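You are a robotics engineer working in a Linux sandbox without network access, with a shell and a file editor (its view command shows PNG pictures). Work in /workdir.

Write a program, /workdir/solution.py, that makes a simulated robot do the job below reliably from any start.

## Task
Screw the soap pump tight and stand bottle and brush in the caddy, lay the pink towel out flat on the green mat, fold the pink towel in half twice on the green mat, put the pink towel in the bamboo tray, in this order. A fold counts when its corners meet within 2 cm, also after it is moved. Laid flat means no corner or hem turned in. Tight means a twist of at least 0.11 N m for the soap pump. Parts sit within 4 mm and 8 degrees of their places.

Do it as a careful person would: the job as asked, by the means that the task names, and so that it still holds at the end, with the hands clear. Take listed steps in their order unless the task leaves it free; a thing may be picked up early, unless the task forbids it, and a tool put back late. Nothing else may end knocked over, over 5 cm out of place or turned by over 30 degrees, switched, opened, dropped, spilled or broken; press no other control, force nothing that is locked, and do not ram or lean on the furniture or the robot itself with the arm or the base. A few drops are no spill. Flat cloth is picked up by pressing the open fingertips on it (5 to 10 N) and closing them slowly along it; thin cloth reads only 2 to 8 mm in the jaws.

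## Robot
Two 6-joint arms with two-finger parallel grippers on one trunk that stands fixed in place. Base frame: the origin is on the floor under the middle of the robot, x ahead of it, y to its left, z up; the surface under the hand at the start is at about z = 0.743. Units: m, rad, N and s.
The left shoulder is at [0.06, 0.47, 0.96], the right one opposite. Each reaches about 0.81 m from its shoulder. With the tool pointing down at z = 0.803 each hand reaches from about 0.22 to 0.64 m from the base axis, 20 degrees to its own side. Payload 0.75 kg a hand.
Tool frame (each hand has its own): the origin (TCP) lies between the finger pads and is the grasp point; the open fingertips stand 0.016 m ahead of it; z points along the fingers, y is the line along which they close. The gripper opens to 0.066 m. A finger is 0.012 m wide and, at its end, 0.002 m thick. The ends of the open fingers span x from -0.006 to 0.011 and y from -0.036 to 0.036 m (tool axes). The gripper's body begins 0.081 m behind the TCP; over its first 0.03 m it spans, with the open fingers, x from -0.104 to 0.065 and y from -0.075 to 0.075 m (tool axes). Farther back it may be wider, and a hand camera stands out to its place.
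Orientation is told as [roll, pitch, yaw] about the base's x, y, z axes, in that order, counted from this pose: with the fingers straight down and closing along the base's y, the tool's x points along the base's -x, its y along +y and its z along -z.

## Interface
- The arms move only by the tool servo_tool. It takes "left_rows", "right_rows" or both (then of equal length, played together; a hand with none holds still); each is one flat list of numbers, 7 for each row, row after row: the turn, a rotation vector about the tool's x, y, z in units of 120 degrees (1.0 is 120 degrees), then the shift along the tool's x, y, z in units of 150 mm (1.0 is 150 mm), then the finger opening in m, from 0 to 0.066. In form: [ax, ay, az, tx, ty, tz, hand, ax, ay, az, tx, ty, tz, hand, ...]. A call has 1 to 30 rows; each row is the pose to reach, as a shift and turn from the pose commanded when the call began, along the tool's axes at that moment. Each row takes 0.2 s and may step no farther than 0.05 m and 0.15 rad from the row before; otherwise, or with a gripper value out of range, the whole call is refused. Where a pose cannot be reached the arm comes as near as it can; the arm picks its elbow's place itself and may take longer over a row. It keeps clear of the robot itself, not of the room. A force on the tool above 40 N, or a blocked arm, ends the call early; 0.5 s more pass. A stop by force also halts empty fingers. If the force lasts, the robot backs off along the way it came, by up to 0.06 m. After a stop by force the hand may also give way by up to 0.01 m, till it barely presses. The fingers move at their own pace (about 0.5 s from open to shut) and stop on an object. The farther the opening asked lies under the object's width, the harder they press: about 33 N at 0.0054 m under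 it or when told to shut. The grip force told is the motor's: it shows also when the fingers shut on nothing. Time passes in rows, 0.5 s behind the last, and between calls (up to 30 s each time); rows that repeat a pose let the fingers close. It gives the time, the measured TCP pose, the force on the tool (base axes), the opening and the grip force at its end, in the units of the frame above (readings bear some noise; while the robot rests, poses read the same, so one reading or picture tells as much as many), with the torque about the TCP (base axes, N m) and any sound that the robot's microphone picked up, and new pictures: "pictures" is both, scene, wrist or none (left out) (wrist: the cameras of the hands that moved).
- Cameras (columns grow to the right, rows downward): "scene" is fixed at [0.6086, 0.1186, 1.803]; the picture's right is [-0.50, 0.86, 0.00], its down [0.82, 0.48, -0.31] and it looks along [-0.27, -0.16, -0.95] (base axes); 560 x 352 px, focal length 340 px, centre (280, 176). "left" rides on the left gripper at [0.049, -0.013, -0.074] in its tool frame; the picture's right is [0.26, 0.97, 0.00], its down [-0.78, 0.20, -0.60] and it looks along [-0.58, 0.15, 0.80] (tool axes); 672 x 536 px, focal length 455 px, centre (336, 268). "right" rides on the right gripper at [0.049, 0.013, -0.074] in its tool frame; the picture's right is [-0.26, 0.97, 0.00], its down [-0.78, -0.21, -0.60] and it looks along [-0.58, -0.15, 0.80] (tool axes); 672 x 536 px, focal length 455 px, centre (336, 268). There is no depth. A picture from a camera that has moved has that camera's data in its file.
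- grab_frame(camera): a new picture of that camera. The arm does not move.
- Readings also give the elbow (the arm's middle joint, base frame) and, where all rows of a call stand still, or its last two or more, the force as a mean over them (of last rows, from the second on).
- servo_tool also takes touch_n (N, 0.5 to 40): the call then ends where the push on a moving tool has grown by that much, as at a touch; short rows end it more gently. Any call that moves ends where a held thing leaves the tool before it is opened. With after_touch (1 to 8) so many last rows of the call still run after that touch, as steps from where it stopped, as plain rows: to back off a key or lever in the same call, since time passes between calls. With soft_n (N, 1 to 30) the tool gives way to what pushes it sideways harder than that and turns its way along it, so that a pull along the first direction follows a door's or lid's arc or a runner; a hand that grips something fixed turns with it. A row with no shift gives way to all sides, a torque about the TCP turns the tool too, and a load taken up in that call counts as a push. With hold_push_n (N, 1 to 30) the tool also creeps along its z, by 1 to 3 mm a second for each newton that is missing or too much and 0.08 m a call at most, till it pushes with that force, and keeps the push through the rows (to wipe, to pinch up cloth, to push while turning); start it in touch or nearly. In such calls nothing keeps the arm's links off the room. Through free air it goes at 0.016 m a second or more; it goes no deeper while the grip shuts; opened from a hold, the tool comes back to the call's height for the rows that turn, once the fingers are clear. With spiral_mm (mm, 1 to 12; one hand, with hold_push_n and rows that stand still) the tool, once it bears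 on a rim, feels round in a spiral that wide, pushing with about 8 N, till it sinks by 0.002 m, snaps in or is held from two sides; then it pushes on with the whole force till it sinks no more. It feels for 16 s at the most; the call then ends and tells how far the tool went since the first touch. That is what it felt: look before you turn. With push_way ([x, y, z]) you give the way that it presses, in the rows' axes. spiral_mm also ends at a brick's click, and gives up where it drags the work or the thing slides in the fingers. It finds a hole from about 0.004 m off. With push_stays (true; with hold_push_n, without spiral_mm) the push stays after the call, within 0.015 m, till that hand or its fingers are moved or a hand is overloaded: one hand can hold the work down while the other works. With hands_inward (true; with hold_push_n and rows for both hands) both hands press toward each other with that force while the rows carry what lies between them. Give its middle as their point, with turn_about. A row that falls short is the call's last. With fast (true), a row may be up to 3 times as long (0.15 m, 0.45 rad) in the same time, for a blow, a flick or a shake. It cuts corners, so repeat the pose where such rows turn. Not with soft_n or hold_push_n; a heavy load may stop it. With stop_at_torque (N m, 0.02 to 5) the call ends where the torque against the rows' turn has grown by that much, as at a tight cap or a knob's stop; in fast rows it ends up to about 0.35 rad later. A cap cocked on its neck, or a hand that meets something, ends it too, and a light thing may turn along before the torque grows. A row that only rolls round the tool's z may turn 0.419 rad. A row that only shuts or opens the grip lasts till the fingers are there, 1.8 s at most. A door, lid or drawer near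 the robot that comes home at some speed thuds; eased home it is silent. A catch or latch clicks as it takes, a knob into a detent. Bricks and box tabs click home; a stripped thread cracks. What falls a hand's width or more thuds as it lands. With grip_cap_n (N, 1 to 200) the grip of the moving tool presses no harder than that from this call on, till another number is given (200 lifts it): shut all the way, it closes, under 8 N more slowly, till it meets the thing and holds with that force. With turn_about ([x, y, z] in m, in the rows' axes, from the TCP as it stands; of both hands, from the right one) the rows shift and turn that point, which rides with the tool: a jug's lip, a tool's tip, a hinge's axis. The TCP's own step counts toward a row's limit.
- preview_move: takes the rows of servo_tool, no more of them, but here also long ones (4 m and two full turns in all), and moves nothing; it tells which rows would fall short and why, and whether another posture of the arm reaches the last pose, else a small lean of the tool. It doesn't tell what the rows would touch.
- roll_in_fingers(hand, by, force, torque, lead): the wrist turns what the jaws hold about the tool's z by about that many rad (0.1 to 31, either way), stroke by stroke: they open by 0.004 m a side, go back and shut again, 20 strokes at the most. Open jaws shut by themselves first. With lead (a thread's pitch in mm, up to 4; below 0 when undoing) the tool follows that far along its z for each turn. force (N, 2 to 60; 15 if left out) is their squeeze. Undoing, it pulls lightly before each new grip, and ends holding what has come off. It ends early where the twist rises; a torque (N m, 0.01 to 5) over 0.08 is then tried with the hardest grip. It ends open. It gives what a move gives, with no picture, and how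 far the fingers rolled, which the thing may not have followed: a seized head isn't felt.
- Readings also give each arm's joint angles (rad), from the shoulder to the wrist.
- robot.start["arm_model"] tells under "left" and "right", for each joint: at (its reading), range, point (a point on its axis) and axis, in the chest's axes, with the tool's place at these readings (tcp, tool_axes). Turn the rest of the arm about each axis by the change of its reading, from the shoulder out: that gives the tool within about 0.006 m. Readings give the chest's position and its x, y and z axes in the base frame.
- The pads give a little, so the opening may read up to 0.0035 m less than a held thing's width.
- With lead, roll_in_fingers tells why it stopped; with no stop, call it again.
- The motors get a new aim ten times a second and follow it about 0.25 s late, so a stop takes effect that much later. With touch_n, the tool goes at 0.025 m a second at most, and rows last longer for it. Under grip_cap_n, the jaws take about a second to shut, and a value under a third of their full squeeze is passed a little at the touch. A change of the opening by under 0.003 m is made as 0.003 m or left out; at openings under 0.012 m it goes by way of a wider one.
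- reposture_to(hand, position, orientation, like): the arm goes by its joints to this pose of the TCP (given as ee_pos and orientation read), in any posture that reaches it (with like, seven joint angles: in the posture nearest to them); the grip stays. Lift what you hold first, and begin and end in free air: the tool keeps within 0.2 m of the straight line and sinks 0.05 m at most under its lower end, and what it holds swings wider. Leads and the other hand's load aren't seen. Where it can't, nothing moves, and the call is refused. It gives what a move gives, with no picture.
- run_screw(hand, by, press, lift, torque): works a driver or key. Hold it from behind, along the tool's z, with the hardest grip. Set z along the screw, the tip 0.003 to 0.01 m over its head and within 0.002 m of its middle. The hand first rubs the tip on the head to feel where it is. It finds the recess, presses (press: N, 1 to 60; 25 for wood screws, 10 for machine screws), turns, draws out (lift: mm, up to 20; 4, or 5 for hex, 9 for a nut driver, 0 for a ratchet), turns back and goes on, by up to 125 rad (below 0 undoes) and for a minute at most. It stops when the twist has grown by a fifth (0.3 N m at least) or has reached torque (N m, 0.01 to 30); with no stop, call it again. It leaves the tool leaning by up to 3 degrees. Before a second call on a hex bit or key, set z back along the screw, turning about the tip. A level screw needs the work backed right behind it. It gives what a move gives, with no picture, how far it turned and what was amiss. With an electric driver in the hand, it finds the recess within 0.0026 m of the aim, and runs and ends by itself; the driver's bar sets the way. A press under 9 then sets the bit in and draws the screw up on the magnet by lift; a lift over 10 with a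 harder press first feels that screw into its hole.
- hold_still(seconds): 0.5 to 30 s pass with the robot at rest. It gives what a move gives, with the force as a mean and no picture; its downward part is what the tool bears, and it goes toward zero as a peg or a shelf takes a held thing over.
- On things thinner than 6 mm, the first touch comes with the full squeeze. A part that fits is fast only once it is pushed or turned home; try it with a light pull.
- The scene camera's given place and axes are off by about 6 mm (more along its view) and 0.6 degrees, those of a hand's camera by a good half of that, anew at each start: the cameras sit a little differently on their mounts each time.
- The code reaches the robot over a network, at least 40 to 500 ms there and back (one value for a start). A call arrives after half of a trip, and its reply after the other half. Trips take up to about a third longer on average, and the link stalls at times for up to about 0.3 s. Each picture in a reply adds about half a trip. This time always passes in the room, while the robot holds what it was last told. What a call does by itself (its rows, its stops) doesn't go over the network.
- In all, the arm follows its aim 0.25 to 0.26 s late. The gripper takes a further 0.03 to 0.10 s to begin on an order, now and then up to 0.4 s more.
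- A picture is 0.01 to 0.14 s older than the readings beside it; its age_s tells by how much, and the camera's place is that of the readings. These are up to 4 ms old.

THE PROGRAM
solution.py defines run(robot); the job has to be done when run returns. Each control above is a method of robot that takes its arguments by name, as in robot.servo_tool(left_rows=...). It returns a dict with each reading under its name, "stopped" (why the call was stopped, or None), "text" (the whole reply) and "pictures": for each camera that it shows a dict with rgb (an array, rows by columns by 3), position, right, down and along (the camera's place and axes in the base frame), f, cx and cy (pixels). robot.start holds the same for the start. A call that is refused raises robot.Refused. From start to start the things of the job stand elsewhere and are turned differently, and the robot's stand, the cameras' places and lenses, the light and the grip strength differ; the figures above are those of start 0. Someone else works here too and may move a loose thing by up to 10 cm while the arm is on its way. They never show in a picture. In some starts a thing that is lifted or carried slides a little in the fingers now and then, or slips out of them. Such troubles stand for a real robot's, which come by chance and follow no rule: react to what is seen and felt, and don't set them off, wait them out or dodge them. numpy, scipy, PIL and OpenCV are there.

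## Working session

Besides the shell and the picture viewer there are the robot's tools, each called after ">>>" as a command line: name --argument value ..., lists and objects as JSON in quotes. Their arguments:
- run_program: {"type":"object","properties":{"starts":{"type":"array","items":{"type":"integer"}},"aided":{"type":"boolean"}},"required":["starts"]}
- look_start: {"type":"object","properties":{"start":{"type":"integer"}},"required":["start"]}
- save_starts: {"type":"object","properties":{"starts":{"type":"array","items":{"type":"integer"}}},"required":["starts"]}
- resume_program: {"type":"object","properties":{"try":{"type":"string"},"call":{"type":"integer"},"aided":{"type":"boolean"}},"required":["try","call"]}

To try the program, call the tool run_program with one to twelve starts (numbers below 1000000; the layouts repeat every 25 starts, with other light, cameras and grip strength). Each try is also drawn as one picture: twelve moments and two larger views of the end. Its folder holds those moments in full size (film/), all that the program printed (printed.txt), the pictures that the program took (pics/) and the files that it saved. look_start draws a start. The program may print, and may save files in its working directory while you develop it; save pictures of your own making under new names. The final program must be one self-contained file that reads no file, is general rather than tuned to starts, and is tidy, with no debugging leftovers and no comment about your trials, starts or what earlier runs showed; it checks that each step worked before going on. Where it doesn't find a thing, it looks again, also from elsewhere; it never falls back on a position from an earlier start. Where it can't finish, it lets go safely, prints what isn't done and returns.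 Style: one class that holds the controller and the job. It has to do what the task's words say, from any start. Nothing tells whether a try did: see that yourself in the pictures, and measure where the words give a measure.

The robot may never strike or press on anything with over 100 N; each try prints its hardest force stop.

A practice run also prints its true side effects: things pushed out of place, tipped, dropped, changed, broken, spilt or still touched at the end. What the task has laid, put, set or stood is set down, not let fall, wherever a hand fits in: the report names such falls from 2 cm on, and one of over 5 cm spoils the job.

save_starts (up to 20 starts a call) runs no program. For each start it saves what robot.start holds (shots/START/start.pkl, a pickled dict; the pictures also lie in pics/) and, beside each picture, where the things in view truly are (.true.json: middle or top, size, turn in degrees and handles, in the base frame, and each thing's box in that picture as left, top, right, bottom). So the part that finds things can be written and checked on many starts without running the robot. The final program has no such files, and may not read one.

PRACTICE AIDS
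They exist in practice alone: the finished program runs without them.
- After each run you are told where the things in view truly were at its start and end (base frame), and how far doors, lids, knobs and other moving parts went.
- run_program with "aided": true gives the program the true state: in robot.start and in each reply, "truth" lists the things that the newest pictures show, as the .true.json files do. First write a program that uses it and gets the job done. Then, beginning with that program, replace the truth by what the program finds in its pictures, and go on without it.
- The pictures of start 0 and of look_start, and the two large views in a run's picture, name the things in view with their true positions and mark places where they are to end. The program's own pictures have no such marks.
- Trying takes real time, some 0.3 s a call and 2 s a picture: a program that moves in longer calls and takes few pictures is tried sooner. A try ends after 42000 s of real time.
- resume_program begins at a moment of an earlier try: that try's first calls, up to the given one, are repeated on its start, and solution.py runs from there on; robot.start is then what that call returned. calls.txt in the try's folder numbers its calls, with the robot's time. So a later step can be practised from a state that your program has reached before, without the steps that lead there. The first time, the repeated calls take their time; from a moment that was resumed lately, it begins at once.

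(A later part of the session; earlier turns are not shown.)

```bash
cd /workdir; ls; ls dev dev/src dev/exp; wc -l dev/src/*.py
```

```text
__pycache__
dev
pics
runs
shots
solution.py
start0
dev:
__pycache__
base.py
build.sh
cal
cal_poses.pkl
calib.py
cs
design.py
devbase.py
ed.py
exp
final.py
final_031.py
final_037.py
final_040.py
fing.py
gen_cal.py
kin.py
lib.py
m1.png
m2.png
mock.py
mont.py
old_towel.py
old_towel5.py
old_towel6.py
pk.py
replay.py
src
strip.py
t1.py
t2.py
t3.py
t4.py
t5.py

dev/exp:
all1.py
all3.py
all4.py
cal.py
pin.py
pm1.py
pm2.py
pm3.py
pm4.py
pm5.py
tw1.py
tw10.py
tw11.py
tw2.py
tw3.py
tw4.py
tw5.py
tw6.py
tw7.py
tw8.py
tw9.py

dev/src:
a_head.py
b_things.py
c_cloth.py
j_motion.py
m_things.py
p_towel.py
z_run.py
   331 dev/src/a_head.py
   284 dev/src/b_things.py
   197 dev/src/c_cloth.py
   336 dev/src/j_motion.py
   474 dev/src/m_things.py
   567 dev/src/p_towel.py
     4 dev/src/z_run.py
  2193 total
```

```bash
cd /workdir/dev; cat src/a_head.py src/b_things.py
```

```text
"""Screws the pump on the soap bottle, fills the caddy, then spreads, folds and stows the towel."""
from contextlib import suppress
from itertools import combinations
from types import SimpleNamespace

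import cv2
import numpy as np
from scipy.ndimage import (binary_dilation, binary_fill_holes, gaussian_filter, gaussian_filter1d,
                           gaussian_gradient_magnitude, map_coordinates, maximum_filter1d)
from scipy.optimize import least_squares
from scipy.spatial.transform import Rotation

STEPS = ("screw the soap pump tight", "stand the bottle in the caddy", "stand the brush in the caddy",
         "lay the towel out flat", "fold the towel twice", "put the towel in the tray")
HANDS = ("left", "right")
SIDE = {"left": 1.0, "right": -1.0}
UP = np.array([0.0, 0.0, 1.0])
DOWNWARD = np.diag([-1.0, 1.0, -1.0])
OPEN = 0.066
TIP = 0.0165                # fingertips ahead of the TCP
PAD_X = 0.0025              # middle of the pads along the tool's x
TABLE_Z, MAT_Z = 0.740, 0.743
MAT_HALF = np.array([0.185, 0.26])
TRAY_HALF = np.array([0.145, 0.105])
TOWEL = np.array([0.297, 0.435])
LAYER = 0.006               # thickness of the towel
CORNERS_MEET = 0.018        # the 2 cm that are allowed, less the cameras' error
INSET = 0.018               # of a grip from the corner of the towel
FINGERTIP = np.array([0.0035, 0.0, TIP])
TIGHT = 0.21                # N m on the wrist: the twist that is asked for, and the joint's own friction
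PRESS = 0.005               # aiming this far under a surface presses it with about 7 N
SAFE_Z = 0.94               # above everything on the table
PLATFORM_X, PLATFORM_Z = 0.175, 0.84
BASE_RADIUS = 0.1           # kept free round each shoulder
CELL = 0.002                # of the map of the table
GRID = np.stack(np.meshgrid(np.arange(0.17, 0.87, CELL), np.arange(-0.64, 0.46, CELL), 0.0, indexing="ij"), -1)[:, :, 0]

# Straight edges of a finger as the hand's camera sees them (tool axes, y counted from the pad).
FINGER_EDGES = np.array([[[-1.25, 0.0, 16.5], [-21.7, 5.67, -40.0]],
                         [[-1.25, 0.0, 16.5], [2.8, 0.0, 16.7]],
                         [[8.42, 2.24, 16.9], [16.0, 17.8, -20.0]]]) / 1000
# Joint angles from which a hand's camera sees several edges of the mat.
SURVEY_POSTURES = np.array([[1.0, -0.3, 2.3, 0.0, 0.5, 2.0], [0.3, 0.6, 0.8, 0.9, 1.6, 1.5],
                            [1.1, -0.3, 2.3, -0.8, 1.0, 0.0], [0.0, 0.5, 1.4, 0.6, 1.9, -1.1],
                            [0.1, -0.7, 2.5, 0.5, 0.7, -2.6]])
PARK_POSTURE = np.array([-0.5, -0.45, 1.95, 0.0, 1.55, 0.0])
# Spots on the mat that suit the arms' reach: for the bottle, for whatever lies, and for small things that stand.
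BOTTLE_SPOT, LYING_SPOT, STANDING_SPOT = np.array([[0.31, 0.03, MAT_Z], [0.35, 0.175, MAT_Z], [0.45, 0.11, MAT_Z]])


# ---------------------------------------------------------------- geometry

def turn(vector):
    return cv2.Rodrigues(np.asarray(vector, float))[0]


def turn_of(matrix):
    return Rotation.from_matrix(matrix).as_rotvec()


def turn_between(first, second):
    axis = np.cross(first, second)
    return unit(axis) * np.arctan2(norm(axis), first @ second)


def resampled(rows, count):
    """So many rows in even steps along these, without the first."""
    times = np.linspace(0, len(rows) - 1, count + 1)[1:]
    return np.array([np.interp(times, np.arange(len(rows)), column) for column in rows.T]).T


def about_z(angle):
    c, s = np.cos(angle), np.sin(angle)
    return np.array([[c, -s, 0], [s, c, 0], [0, 0, 1]])


def about_y(angle):
    c, s = np.cos(angle), np.sin(angle)
    return np.array([[c, 0, s], [0, 1, 0], [-s, 0, c]])


def norm(vector):
    return np.linalg.norm(vector, axis=-1)


def unit(vector):
    return vector / (norm(vector)[..., None] + 1e-12)


def wrap(angle, period=2 * np.pi):
    return (angle + period / 2) % period - period / 2


def heading(vector):
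    return np.arctan2(vector[1], vector[0])


def level(angle):
    return np.array([np.cos(angle), np.sin(angle), 0.0])


def at_height(point, z):
    return np.array([point[0], point[1], z])


def tool_axes(yaw, lean=0.0, toward=None):
    """Fingers down and turned by yaw, then swung by lean toward a heading (default: the yaw)."""
    toward = yaw if toward is None else toward
    return turn(lean * level(toward - np.pi / 2)) @ about_z(yaw) @ DOWNWARD


def leanings(yaw, out, most):
    """Tool axes that face along a heading or against it, each after its cost. They lean outward, or along the heading."""
    return [(lean + 20 * flip + 0.1 * k, tool_axes(yaw + flip * np.pi, np.radians(lean), toward))
            for lean in range(0, most, 4) for flip in (0, 1) for k, toward in enumerate((out, yaw, yaw + np.pi))]


def arm_links(model, chest):
    """Link lengths and joint senses of an arm, from the robot's own description."""
    points, axes, angles = np.array(model["point"]), np.array(model["axis"]), np.array(model["at"])
    upper, fore, hand = points[3] - points[1], points[5] - points[3], model["tcp"] - points[5]
    sense = np.sign([axes[0, 2], 1, 1, axes[4] @ fore, 1, axes[6] @ hand])
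    bend = np.arctan2(upper @ level(angles[0] * sense[0]), upper[2]) - angles[1]
    return SimpleNamespace(shoulder=points[1] + chest, upper=norm(upper), bend=bend, fore=norm(fore),
                           hand=norm(hand), sense=sense, limits=np.delete(model["range"], 2, 0))


def arm_points(links, joints):
    """Elbow, wrist, TCP and tool axes at these joint angles."""
    a = joints * links.sense
    waist = about_z(a[0])
    elbow = links.shoulder + links.upper * (waist @ about_y(a[1] + links.bend))[:, 2]
    forearm = waist @ about_y(a[1] + a[2])
    wrist = elbow + links.fore * forearm[:, 2]
    axes = forearm @ about_z(a[3]) @ about_y(a[4]) @ about_z(a[5])
    return elbow, wrist, wrist + links.hand * axes[:, 2], axes


def forward(links, joints):
    return arm_points(links, joints)[2:]


def inverse(links, position, axes, near, margin=0.0):
    """The joint angles nearest to `near` that give this pose; None where there are none."""
    reach = position - links.hand * axes[:, 2] - links.shoulder
    radius, span = np.hypot(reach[0], reach[1]), norm(reach)
    cosine = (links.upper ** 2 + span ** 2 - links.fore ** 2) / (2 * links.upper * span)
    if abs(cosine) > 1:
        return None
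    upper = np.arctan2(radius, reach[2]) - np.arccos(cosine)
    fore = np.arctan2(radius - links.upper * np.sin(upper), reach[2] - links.upper * np.cos(upper))
    rest = (about_z(heading(reach)) @ about_y(fore)).T @ axes
    options = []
    for flip in (1, -1):
        roll = np.arctan2(flip * rest[1, 2], flip * rest[0, 2])
        pitch = flip * np.arccos(np.clip(rest[2, 2], -1, 1))
        spin = heading(((about_z(roll) @ about_y(pitch)).T @ rest)[:, 0])
        joints = links.sense * [heading(reach), upper - links.bend, fore - upper + links.bend, roll, pitch, spin]
        if np.all(joints > links.limits[:, 0] + margin) and np.all(joints < links.limits[:, 1] - margin):
            options.append(joints)
    return min(options, key=lambda joints: norm(joints - near), default=None)


def steps_between(links, first, last, turn_limit):
    """Into how many even steps of the joints a move has to be split, so that the robot accepts each as a row."""
    for count in range(1, 100):
        poses = [forward(links, joints) for joints in np.linspace(first, last, count + 1)]
        if all(alike(before, after, 0.048, turn_limit) for before, after in zip(poses, poses[1:])):
            break
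    return count


def sag_and_friction(links, joints):
    """How far each soft joint hangs from its command, and half the width of its friction band."""
    elbow, wrist, tcp, _ = arm_points(links, joints)
    out = level(joints[0] * links.sense[0])
    r_elbow, r_wrist, r_tcp = ((point - links.shoulder) @ out for point in (elbow, wrist, tcp))
    on_shoulder = 7.6 * r_elbow + 7.6 * r_wrist + 3.9 * r_tcp
    on_elbow = 7.6 * (r_wrist - r_elbow) + 3.9 * (r_tcp - r_elbow)
    sag = np.array([0, 3.4 * on_shoulder, 1.5 * on_elbow, 0, 0, 0])
    band = np.array([3, 3 + 2.2 * abs(on_shoulder), 5 + 2 * abs(on_elbow), 4, 6, 4])
    return sag / 1000, band / 1000


# ---------------------------------------------------------------- pictures

def project(view, points):
    local = (points - view.position) @ view.axes
    return local[..., :2] / np.maximum(local[..., 2:], 1e-3) * view.f + view.centre


def rays(view, pixels):
    flat = (np.asarray(pixels, float) - view.centre) / view.f
    return np.concatenate([flat, np.ones(flat.shape[:-1] + (1,))], -1) @ view.axes.T


def on_plane(view, pixels, z):
    ray = rays(view, pixels)
    return view.position + ray * ((z - view.position[2]) / np.minimum(ray[..., 2:], -1e-3))


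def shifted(view, change):
    """The view with its camera moved and turned by a small change (base axes)."""
    return SimpleNamespace(**{**vars(view), "position": view.position + change[:3],
                              "axes": turn(change[3:6]) @ view.axes})


def sample(image, pixels):
    where = [pixels[..., 1], pixels[..., 0]]
    if image.ndim == 2:
        return map_coordinates(image, where, order=1, mode="nearest")
    return np.stack([map_coordinates(plane, where, order=1, mode="nearest") for plane in np.moveaxis(image, 2, 0)], -1)


def within(image, pixels, border=2):
    return np.all((pixels >= border) & (pixels <= np.array(image.shape[1::-1]) - 1 - border), axis=-1)


def colours(rgb, white=1.0, blur=0.8):
    """Brightness, redness and blueness (both as logarithms against green) of a picture."""
    image = (cv2.GaussianBlur(rgb.astype(np.float32), (0, 0), blur) + 2) / np.float32(white)
    return image[..., 1], np.log(image[..., 0] / image[..., 1]), np.log(image[..., 2] / image[..., 1])


def opened(mask, size):
    return cv2.morphologyEx(mask.astype(np.uint8), cv2.MORPH_OPEN, np.ones((size, size), np.uint8))


def blobs(mask, least):
    """The connected parts of a mask with at least so many pixels, the largest first."""
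    count, labels, stats, _ = cv2.connectedComponentsWithStats(mask.astype(np.uint8))
    order = sorted(range(1, count), key=lambda k: -stats[k, cv2.CC_STAT_AREA])
    return [labels == k for k in order if stats[k, cv2.CC_STAT_AREA] >= least]


def outline(mask):
    contours = cv2.findContours(mask.astype(np.uint8), cv2.RETR_EXTERNAL, cv2.CHAIN_APPROX_NONE)[0]
    return max(contours, key=len)[:, 0].astype(float)


def peak_places(profiles):
    """For each row, where its highest value lies, to a fraction of a sample."""
    best = np.clip(np.argmax(profiles, 1), 1, profiles.shape[1] - 2)
    before, top, after = (profiles[np.arange(len(best)), best + k] for k in (-1, 0, 1))
    return best + np.clip(0.5 * (before - after) / np.minimum(before - 2 * top + after, -1e-9), -1, 1)


def table_colour(views):
    """Roughly how the bare table looks to a camera: it is the brightest large thing where the table is."""
    seen = []
    for view in views:
        pixels = project(view, GRID[::5, ::5] + TABLE_Z * UP)
        seen.append(sample(view.rgb.astype(np.float32), pixels[within(view.rgb, pixels)]))
    seen = np.vstack(seen)
    return np.median(seen[seen[:, 1] >= np.percentile(seen[:, 1], 80)], 0)


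def green_mask(rgb, white):
    bright, red, blue = colours(rgb, white, 1.0)
    return opened((red + blue < -0.22) & (red < -0.08) & (red > -0.52) & (blue < 0) & (bright > 0.16), 5)


def mat_border(rgb, white, reach):
    """Pixels on the border between the green mat and the table, and the table's colour there."""
    image = cv2.GaussianBlur(rgb.astype(np.float32), (0, 0), 1.0) + 2
    steps = np.linspace(-reach, reach, 21)
    pixels, table = [np.zeros((0, 2))], [np.zeros((0, 3))]
    for part in blobs(green_mask(rgb, white), 1500):
        border = gaussian_filter1d(outline(part), 3, axis=0, mode="wrap")
        normal = unit(np.roll(border, -3, 0) - np.roll(border, 3, 0))[::5, ::-1] * [-1, 1]
        lines = border[::5, None] + normal[:, None] * steps[:, None]
        seen = sample(image, lines)
        inner, outer = seen[:, :3, 0].mean(1), seen[:, -4:].mean(1)
        good = within(rgb, lines).all(1) & (outer[:, 0] > 1.6 * inner) & (np.ptp(np.log(outer / white), axis=1) < 0.2)
        place = (peak_places(np.gradient(seen[..., 0], axis=1)) - 10) * reach / 10
        pixels.append((border[::5] + normal * place[:, None])[good])
        table.append(outer[good])
    return np.vstack(pixels), np.vstack(table)


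def mat_corners(mat):
    flat = np.array([[-1, -1], [1, -1], [1, 1], [-1, 1]]) * MAT_HALF @ about_z(mat[2])[:2, :2].T + mat[:2]
    return np.c_[flat, np.full(4, MAT_Z)]


def border_misfit(view, pixels, mat):
    """Distance in pixels from each border pixel to the nearest edge of the mat."""
    corners = mat_corners(mat) - view.position
    planes = np.cross(corners, np.roll(corners, -1, 0))
    misfit = rays(view, pixels) @ (planes / norm((planes @ view.axes)[:, :2])[:, None]).T * view.f
    return misfit[np.arange(len(misfit)), np.argmin(np.abs(misfit), 1)]


def finger_edges(opening):
    edges = FINGER_EDGES + [0, opening / 2, 0]
    return np.vstack([edges, edges * [1, -1, 1]])


def fit_mount(camera, image):
    """Corrects a hand camera's place in the tool frame from the open fingers' outline in a picture."""
    edges, change = finger_edges(OPEN), np.zeros(6)
    which = np.repeat(np.arange(6), [40, 8, 40] * 2)
    along = np.concatenate([np.linspace(0.1, 1, 40), np.linspace(0.3, 1.6, 8), np.linspace(0.1, 1, 40)] * 2)
    points = edges[which, 0] + (edges[which, 1] - edges[which, 0]) * along[:, None]
    inside = np.array([[0.004, sign * (OPEN / 2 + 0.003), -0.005] for sign in np.repeat([1, -1], 3)])

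    def lines(view):
        ends = project(view, edges)
        normal = unit(ends[:, 1] - ends[:, 0])[:, ::-1] * [-1, 1]
        return ends[:, 0], normal * np.sign(np.sum((ends[:, 0] - project(view, inside)) * normal, 1))[:, None]

    for reach in (50, 20, 6, 3):
        view = shifted(camera, change)
        steps = np.arange(-reach, reach + 0.1, 0.5)
        start, normal = project(view, points), lines(view)[1][which]
        across = start[:, None] + normal[:, None] * steps[:, None]
        seen = sample(image, across)
        rise = np.gradient(np.log(seen + 10) if reach > 6 else seen, axis=1)
        good = within(image, start, 8) & (seen[:, -1] > 1.3 * seen.min(1))
        found = start + normal * (peak_places(rise) * 0.5 - reach)[:, None]

        def misfit(x):
            origin, outward = lines(shifted(camera, x))
            distance = np.sum((found - origin[which]) * outward[which], 1)
            return np.r_[distance[good], x / ([0.006] * 3 + [0.008] * 3)]

        change = least_squares(misfit, change, loss="soft_l1" if reach > 6 else "cauchy",
                               f_scale=max(reach / 20, 0.5), x_scale=0.002).x
    return shifted(camera, change)


# ---------------------------------------------------------------- the small things in pictures
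< truncated lines 333-337 >
...ddle, height] for radius, height in rings]) / 1000


def rounded_box(half_x, half_y, radius, bottom, top, x=0.0):
    return np.vstack([lathed((radius, bottom), (radius, top), middle=(x + i * (half_x - radius), k * (half_y - radius)))
                      for i in (-1, 1) for k in (-1, 1)])


def black(bright, red, blue):
    neutral = (np.abs(red) < 0.14) & (np.abs(red + blue - 0.04) < 0.2)
    return [neutral & (bright < limit) for limit in (0.3, 0.4, 0.5, 0.62, 0.76, 0.92)]


def slate(bright, red, blue):
    neutral = (np.abs(red) < 0.16) & (np.abs(red + blue - 0.06) < 0.18)
    return [neutral & (bright * np.exp(4 * (red - blue)) < limit) for limit in (0.36, 0.45, 0.55, 0.66, 0.78, 0.92)]


def amber(bright, red, blue):
    return [(red - blue > 2 * limit) & (red > limit) & (blue < -0.03) & (bright < 0.9) for limit in (0.13, 0.2, 0.28)]


def wooden(bright, red, blue):
    plain = (red > 0.08) & (red < 0.34) & (red + blue < 0) & (bright > 0.45)
    overexposed = (red > -0.02) & (red - blue > 0.16) & (bright > 0.85)
    return [plain & (red - blue > 0.3), plain & (red - blue > 0.42), plain & (red - blue > 0.3) | overexposed]


def bamboo(bright, red, blue):
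    return [(red - blue > limit) & (red > 0.05) & (red + blue < 0.05) & (bright > 0.15) for limit in (0.3, 0.42, 0.54)]


def resting(height, tilt, roll, count, period=2 * np.pi):
    """The poses in which a thing can rest on the table, turned in so many steps."""
    return [(height * UP, about_z(period * k / count) @ about_y(tilt) @ about_z(roll)) for k in range(count)]


def shape_of(name, parts, masks, contrast, poses, columns, width=0.0, bulk=(), holes=(), cover=(), waist=()):
    """A thing as convex parts, with how its colour stands out, and the poses in which it rests (and may fall).

    Columns (middle, radius) enclose it; bulk is more of it in other colours; cover may hide the parts.
    While it lies, it is gripped at its waist (place along its axis, width)."""
    return SimpleNamespace(name=name, parts=parts, masks=masks, contrast=contrast, poses=poses, columns=columns,
                           width=width, bulk=list(bulk), holes=holes, cover=list(cover), waist=waist,
                           middle=np.vstack(parts).mean(0))


FOOT, LABEL = lathed((25, 0), (25, 35)), lathed((26.5, 33), (26.5, 70))
SHOULDER = lathed((25, 69), (25, 78), (22.8, 85.5), (17.2, 90.5), (12, 94))
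BOTTLE = shape_of("soap bottle", [SHOULDER, lathed((10, 90), (10, 108))], amber, [0.8, -1, -0.2],
                  [resting(0, 0, 0, 1), resting(0.025, np.pi / 2, 0, 30)],
                  [([0, 0, 0.025], 0.026), ([0, 0, 0.068], 0.026), ([0, 0, 0.096], 0.013)], 0.049,
                  [lathed((26, 0), (26, 85), (12, 108))], waist=(0.055, 0.049))
DISPENSER = shape_of("soap bottle with its pump", [SHOULDER], amber, BOTTLE.contrast, BOTTLE.poses,
                     BOTTLE.columns + [([0, 0, 0.112], 0.028)], 0.031, BOTTLE.bulk + [lathed((17, 90), (17, 140))],
                     cover=[lathed((17, 93), (17, 116), (11, 138))], waist=(0.06, 0.049))
BRUSH = shape_of("brush", [lathed((18.5, 22), (18.5, 34)), lathed((8, 36), (13.5, 48), (15, 56), (13.4, 62), (7, 66))],
                 wooden, [1, 0, -1], [resting(0, 0, 0, 1), resting(0.019, np.pi / 2, 0, 24)],
                 [([0, 0, 0.018], 0.02), ([0, 0, 0.047], 0.02)], 0.029, [lathed((20, 0), (20, 34))], waist=(0.028, 0.037))
PUMP = shape_of("soap pump", [lathed((15.7, 0), (15.7, 17), (13.5, 21)), lathed((4.5, 20), (4.5, 36)),
                              lathed((9.7, 33.7), (9.7, 42.8)), rounded_box(13.4, 3, 1, 36.8, 41.8, 13.4)],
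                black, [0, -1, 0], [resting(0, 0, 0, 12) + resting(0.0195, 1.79, 1.32, 18) + resting(0.0195, 1.79, -1.32, 18)],
                [([0, 0, 0.012], 0.02), ([0.012, 0, 0.035], 0.016)], 0.031, waist=(0.012, 0.031))
ROUND_PUMP = shape_of("pump without its nozzle", PUMP.parts[:-1], black, PUMP.contrast, [], [])
CADDY = shape_of("caddy", [rounded_box(68, 34, 12, 0, 34)], slate, [-2.2, 0, 1.2], [resting(0, 0, 0, 15, np.pi)],
                 [([x, 0, -0.004], 0.04) for x in (-0.036, 0, 0.036)],
                 holes=[lathed((26, 33.5), middle=(30, 0)), lathed((20, 33.5), middle=(-36, 0))])
IN_HOLE = [lathed((26.5, 30), (26.5, 93), (17, 102), (17, 124), (11, 146), middle=(30, 0))]
FILLED = shape_of("caddy with the bottle", CADDY.parts, slate, CADDY.contrast, [resting(0, 0, 0, 30)],
                  CADDY.columns + [([0.03, 0, 0.12], 0.028)], bulk=IN_HOLE, holes=CADDY.holes[1:], cover=IN_HOLE)
TRAY = shape_of("tray", [rounded_box(145, 105, 4, 0, 22)], bamboo, [1, 0, -1], [resting(0, 0, 0, 36, np.pi)], [])
SHAPES = {shape.name: shape for shape in (CADDY, FILLED, BOTTLE, DISPENSER, BRUSH, PUMP, TRAY)}
HOLES = {DISPENSER.name: np.array([0.030, 0, 0.034]), BRUSH.name: np.array([-0.036, 0, 0.034])}
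NECK = np.array([0, 0, 0.108])
SCREWED = np.array([0, 0, 0.096])   # the pump's lower rim over the bottle's foot
COLLAR_GRIP = 0.0215        # of the TCP over the pump's lower rim
# How far a fit may stray from a pose (shift and turn): seen from afar, from close by, and in the fingers.
ON_TABLE = np.array([0.008, 0.008, 0.0008, 0.003, 0.003, 0.2])
CLOSE_BY = np.array([0.008, 0.008, 0.004, 0.003, 0.003, 0.1])
IN_HAND = np.array([0.003, 0.003, 0.003, 0.006, 0.006, 0.06])


def placed(pose, points):
    return pose[0] + points @ pose[1].T


def in_frame(frame, pose):
    return (pose[0] - frame[0]) @ frame[1], frame[1].T @ pose[1]


def compose(frame, pose):
    return placed(frame, pose[0]), frame[1] @ pose[1]


def alike(first, second, distance, angle):
    return norm(first[0] - second[0]) < distance and norm(turn_of(first[1].T @ second[1])) < angle


def stands(pose):
    return pose[1][2, 2] > 0.7


def standing_spot(shape):
    return BOTTLE_SPOT if shape.masks is amber else STANDING_SPOT


def lying_height(shape):
    return shape.poses[-1][-1][0][2]


def parts_in_view(shape, pose):
    """The parts that show in a thing's own colour, and those that cover them. A lying bottle shows its foot too."""
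    if shape.masks is amber and not stands(pose):
        return shape.parts + [FOOT], shape.cover + [LABEL]
    return shape.parts, shape.cover


def gripper_points(opening):
    """Points on the fingers, the body and the camera of a gripper (tool axes)."""
    fingers = [[x, side * (opening / 2 + y), TIP - h] for h in np.arange(0, 0.095, 0.012) for side in (1, -1)
               for x in (-0.003 - 0.37 * h, 0.009 + 0.2 * h) for y in (0, 0.002 + 0.42 * h)]
    body = [[x, y, z] for x in np.linspace(-0.104, 0.065, 8) for y in np.linspace(-0.075, 0.075, 7) for z in (-0.081, -0.13)]
    return np.array(fingers + body + [[x, y, -0.062] for x in (0.04, 0.065) for y in (-0.03, 0, 0.03)])


def hulls(view, parts):
    """For each convex part, the points that make its outline in a picture, and their pixels."""
    for part in parts:
        pixels = project(view, part).astype(np.float32)
        order = cv2.convexHull(pixels, returnPoints=False)[:, 0]
        yield part[order], pixels[order]


def silhouette(view, parts):
    mask = np.zeros(view.rgb.shape[:2], np.uint8)
    for _, pixels in hulls(view, parts):
        cv2.fillConvexPoly(mask, np.int32(np.clip(pixels, -2000, 2000) * 8), 1, shift=3)
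    return mask > 0


def contour(view, parts):
    """Points along the outline of a body, and the outward direction of each in the picture."""
    shapes, points, normals = list(hulls(view, parts)), [], []
    for corners, pixels in shapes:
        corners, pixels = np.vstack([corners, corners[:1]]), np.vstack([pixels, pixels[:1]])
        steps = np.diff(pixels, axis=0)
        marks = np.r_[0, np.cumsum(norm(steps))]
        along = np.arange(0.5, marks[-1], max(2.5, marks[-1] / 120))
        edge = np.searchsorted(marks, along) - 1
        spots = corners[edge] + (corners[edge + 1] - corners[edge]) * ((along - marks[edge]) / norm(steps)[edge])[:, None]
        outward = unit(steps[edge])[:, ::-1] * [1, -1]
        free = [all(cv2.pointPolygonTest(hull, tuple(pixel), False) < 0 for _, hull in shapes)
                for pixel in project(view, spots) + 2 * outward]
        points.append(spots[free])
        normals.append(outward[free])
    return np.vstack(points), np.vstack(normals)


def fit_outline(view, shape, pose, spread, hidden=False, reach=0.008):
    """Moves a shape's pose until its outline lies on the edges in a picture.

    Returns the pose and the share of the visible outline that met an edge."""
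    image = np.log(cv2.GaussianBlur(view.rgb.astype(np.float32), (0, 0), 0.8) + 8) @ np.float32(shape.contrast)
    parts, cover = parts_in_view(shape, pose)
    hidden = (finger_mask(view) | hidden | silhouette(view, [placed(pose, part) for part in cover])).astype(np.float32)
    centre, axes, change = placed(pose, shape.middle), pose[1], np.zeros(6)

    def moved(x):
        turned = turn(x[3:]) @ axes
        return centre + x[:3] - turned @ shape.middle, turned

    for reach in np.maximum(np.array([reach, reach / 2, 0.002, 0.001]) * view.f / norm(centre - view.position), 2):
        groups = [parts] + [[hole] for hole in shape.holes]
        points, normals = map(np.vstack, zip(*(contour(view, [placed(pose, part) for part in group]) for group in groups)))
        pixels, steps = project(view, points), np.arange(-reach - 1, reach + 1.1, 0.5)
        across = pixels[:, None] + normals[:, None] * steps[:, None]
        fall = -(np.gradient(sample(image, across), axis=1) * (sample(hidden, across) == 0))[:, 1:-1]
        visible = within(image, pixels, 4) & (sample(hidden, pixels) == 0)
        good = visible & (fall.max(1) > 0.015)
        found = pixels + normals * (steps[1] + 0.5 * peak_places(fall))[:, None]
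        local = (points - pose[0]) @ pose[1]

        def misfit(x):
            return np.sum((project(view, placed(moved(x), local)) - found) * normals, 1)[good]

        def robust(x):
            values = 3 * misfit(x) / reach
            return np.r_[5 * x / spread, np.sign(values) * reach / 3 * np.sqrt(np.log1p(values ** 2))]

        change = least_squares(robust, change, x_scale=spread, max_nfev=12).x
        pose = moved(change)
    return pose, np.sum(np.abs(misfit(change)) < reach) / max(visible.sum(), 0.3 * len(points))


def ground_height(mat, point):
    return MAT_Z if np.all(np.abs(((point - at_height(mat, 0)) @ about_z(mat[2]))[:2]) < MAT_HALF) else TABLE_Z


def centroid(mask):
    moments = cv2.moments(mask.view(np.uint8), True)
    return np.array([moments["m10"], moments["m01"]]) / max(moments["m00"], 1)


def showing(view, shape, pose):
    """The pixels in which a thing shows its own colour."""
    mask = np.zeros(view.rgb.shape[:2], bool)
    parts = [(placed(pose, part), own) for group, own in zip(parts_in_view(shape, pose), (True, False)) for part in group]
    for part, own in sorted(parts, key=lambda part: -norm(part[0].mean(0) - view.position)):
        mask[silhouette(view, [part])] = own
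    return mask


def match_blob(view, shape, poses, blob, visible, mat):
    """These resting poses, moved so that a thing's silhouette lies on a blob, each after its overlap with it."""
    pixel, area, options = centroid(blob), np.count_nonzero(blob), []
    middle = np.vstack(parts_in_view(shape, poses[0])[0]).mean(0)
    for origin, axes in poses:
        height = placed((origin, axes), middle)[2]
        height += ground_height(mat, on_plane(view, pixel, TABLE_Z + height))
        spot = on_plane(view, pixel, height)
        drawn = showing(view, shape, (spot - axes @ middle, axes)) & visible
        on_table = 0.2 < spot[0] < 0.84 and (-0.6 if shape is TRAY else -0.27) < spot[1] < 0.62
        if not (on_table and 0.4 < np.count_nonzero(drawn) / area < 2.5):
            break
        pose = on_plane(view, 2 * pixel - centroid(drawn), height) - axes @ middle, axes
        drawn = showing(view, shape, pose) & visible
        options.append((np.count_nonzero(drawn & blob) / np.count_nonzero(drawn | blob), pose))
    return options


def best_matches(matches, least):
    """The four matches that overlap most, among those that differ from each other."""
    chosen = []
    for overlap, pose in sorted(matches, key=lambda match: -match[0]):
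        if overlap > least and len(chosen) < 4 and not any(alike(pose, other, 0.004, 0.4) for _, other in chosen):
            chosen.append((overlap, pose))
    return chosen


def find(view, shape, mat, hidden=False, fallen=False, like=None):
    """The pose of a thing that rests on the table in a picture, or None. It stands or lies like a pose, if one is given.

    The label parts a fallen bottle's colour."""
    visible, options = ~(finger_mask(view) | hidden), []
    bright, red, blue = colours(view.rgb, view.white, 0.7)
    groups = [[pose for pose in poses if like is None or stands(pose) == stands(like)] for poses in shape.poses[:1 + fallen]]
    for poses in filter(None, groups):
        parted, matches = shape.masks is amber and not stands(poses[0]), []
        for mask in shape.masks(bright, red, blue):
            found = map(silhouette_of, blobs(opened(mask & visible, 3 if view.name == "scene" else 5), 25)[:12])
            found = [blob for blob in found if shape.masks is not amber or np.median(red[blob]) > 0.3]
            joined = (np.any(pieces, 0) for count in (2, 3) for pieces in combinations(found[:4], count))
            for blob in joined if parted else found:
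                matches += match_blob(view, shape, poses, blob, visible, mat)
        options += best_matches(matches, 0.45 if parted else 0.55)
    if shape is CADDY:
        options += [(overlap, (pose[0], pose[1] @ about_z(np.pi))) for overlap, pose in options]
    fits = [(overlap, *fit_outline(view, shape, pose, ON_TABLE, hidden)) for overlap, pose in options]
    _, pose, quality = max(fits, key=lambda fit: fit[0] + 2 * fit[2], default=(0, None, 0))
    find.fits = fits  #dev
    return pose if quality > 0.6 else None


def silhouette_of(blob):
    return cv2.fillPoly(np.zeros(blob.shape, np.uint8), [np.int32(outline(blob))], 1) > 0


def facing_nozzle(view, foot):
    """The axes of an upright pump, from where the colour of its head reaches out beyond its round parts."""
    foot = fit_outline(view, ROUND_PUMP, (foot, np.eye(3)), CLOSE_BY / 2, reach=0.004)[0][0]
    bright, red, blue = colours(view.rgb, view.white)
    image = np.dstack([np.log(bright), 4 * red, 4 * blue])
    difference = image - np.median(sample(image, project(view, foot + lathed((5, 42.8)))), 0)
    body = silhouette(view, [foot + part * [1.13, 1.13, 1] for part in ROUND_PUMP.parts + [lathed((15.7, -4), (15.7, 0))]])
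    likeness = np.clip(0.6 - norm(np.maximum(difference, [0, -9, -9])), -0.1, 0.3) * ~(finger_mask(view) | body)
    frames = [about_z(angle) for angle in np.radians(np.arange(0, 360, 8))]
    scores = [likeness[silhouette(view, [placed((foot, axes), PUMP.parts[-1])])].sum() for axes in frames]
    return frames[np.argmax(gaussian_filter1d(scores, 1.0, mode="wrap"))]
```

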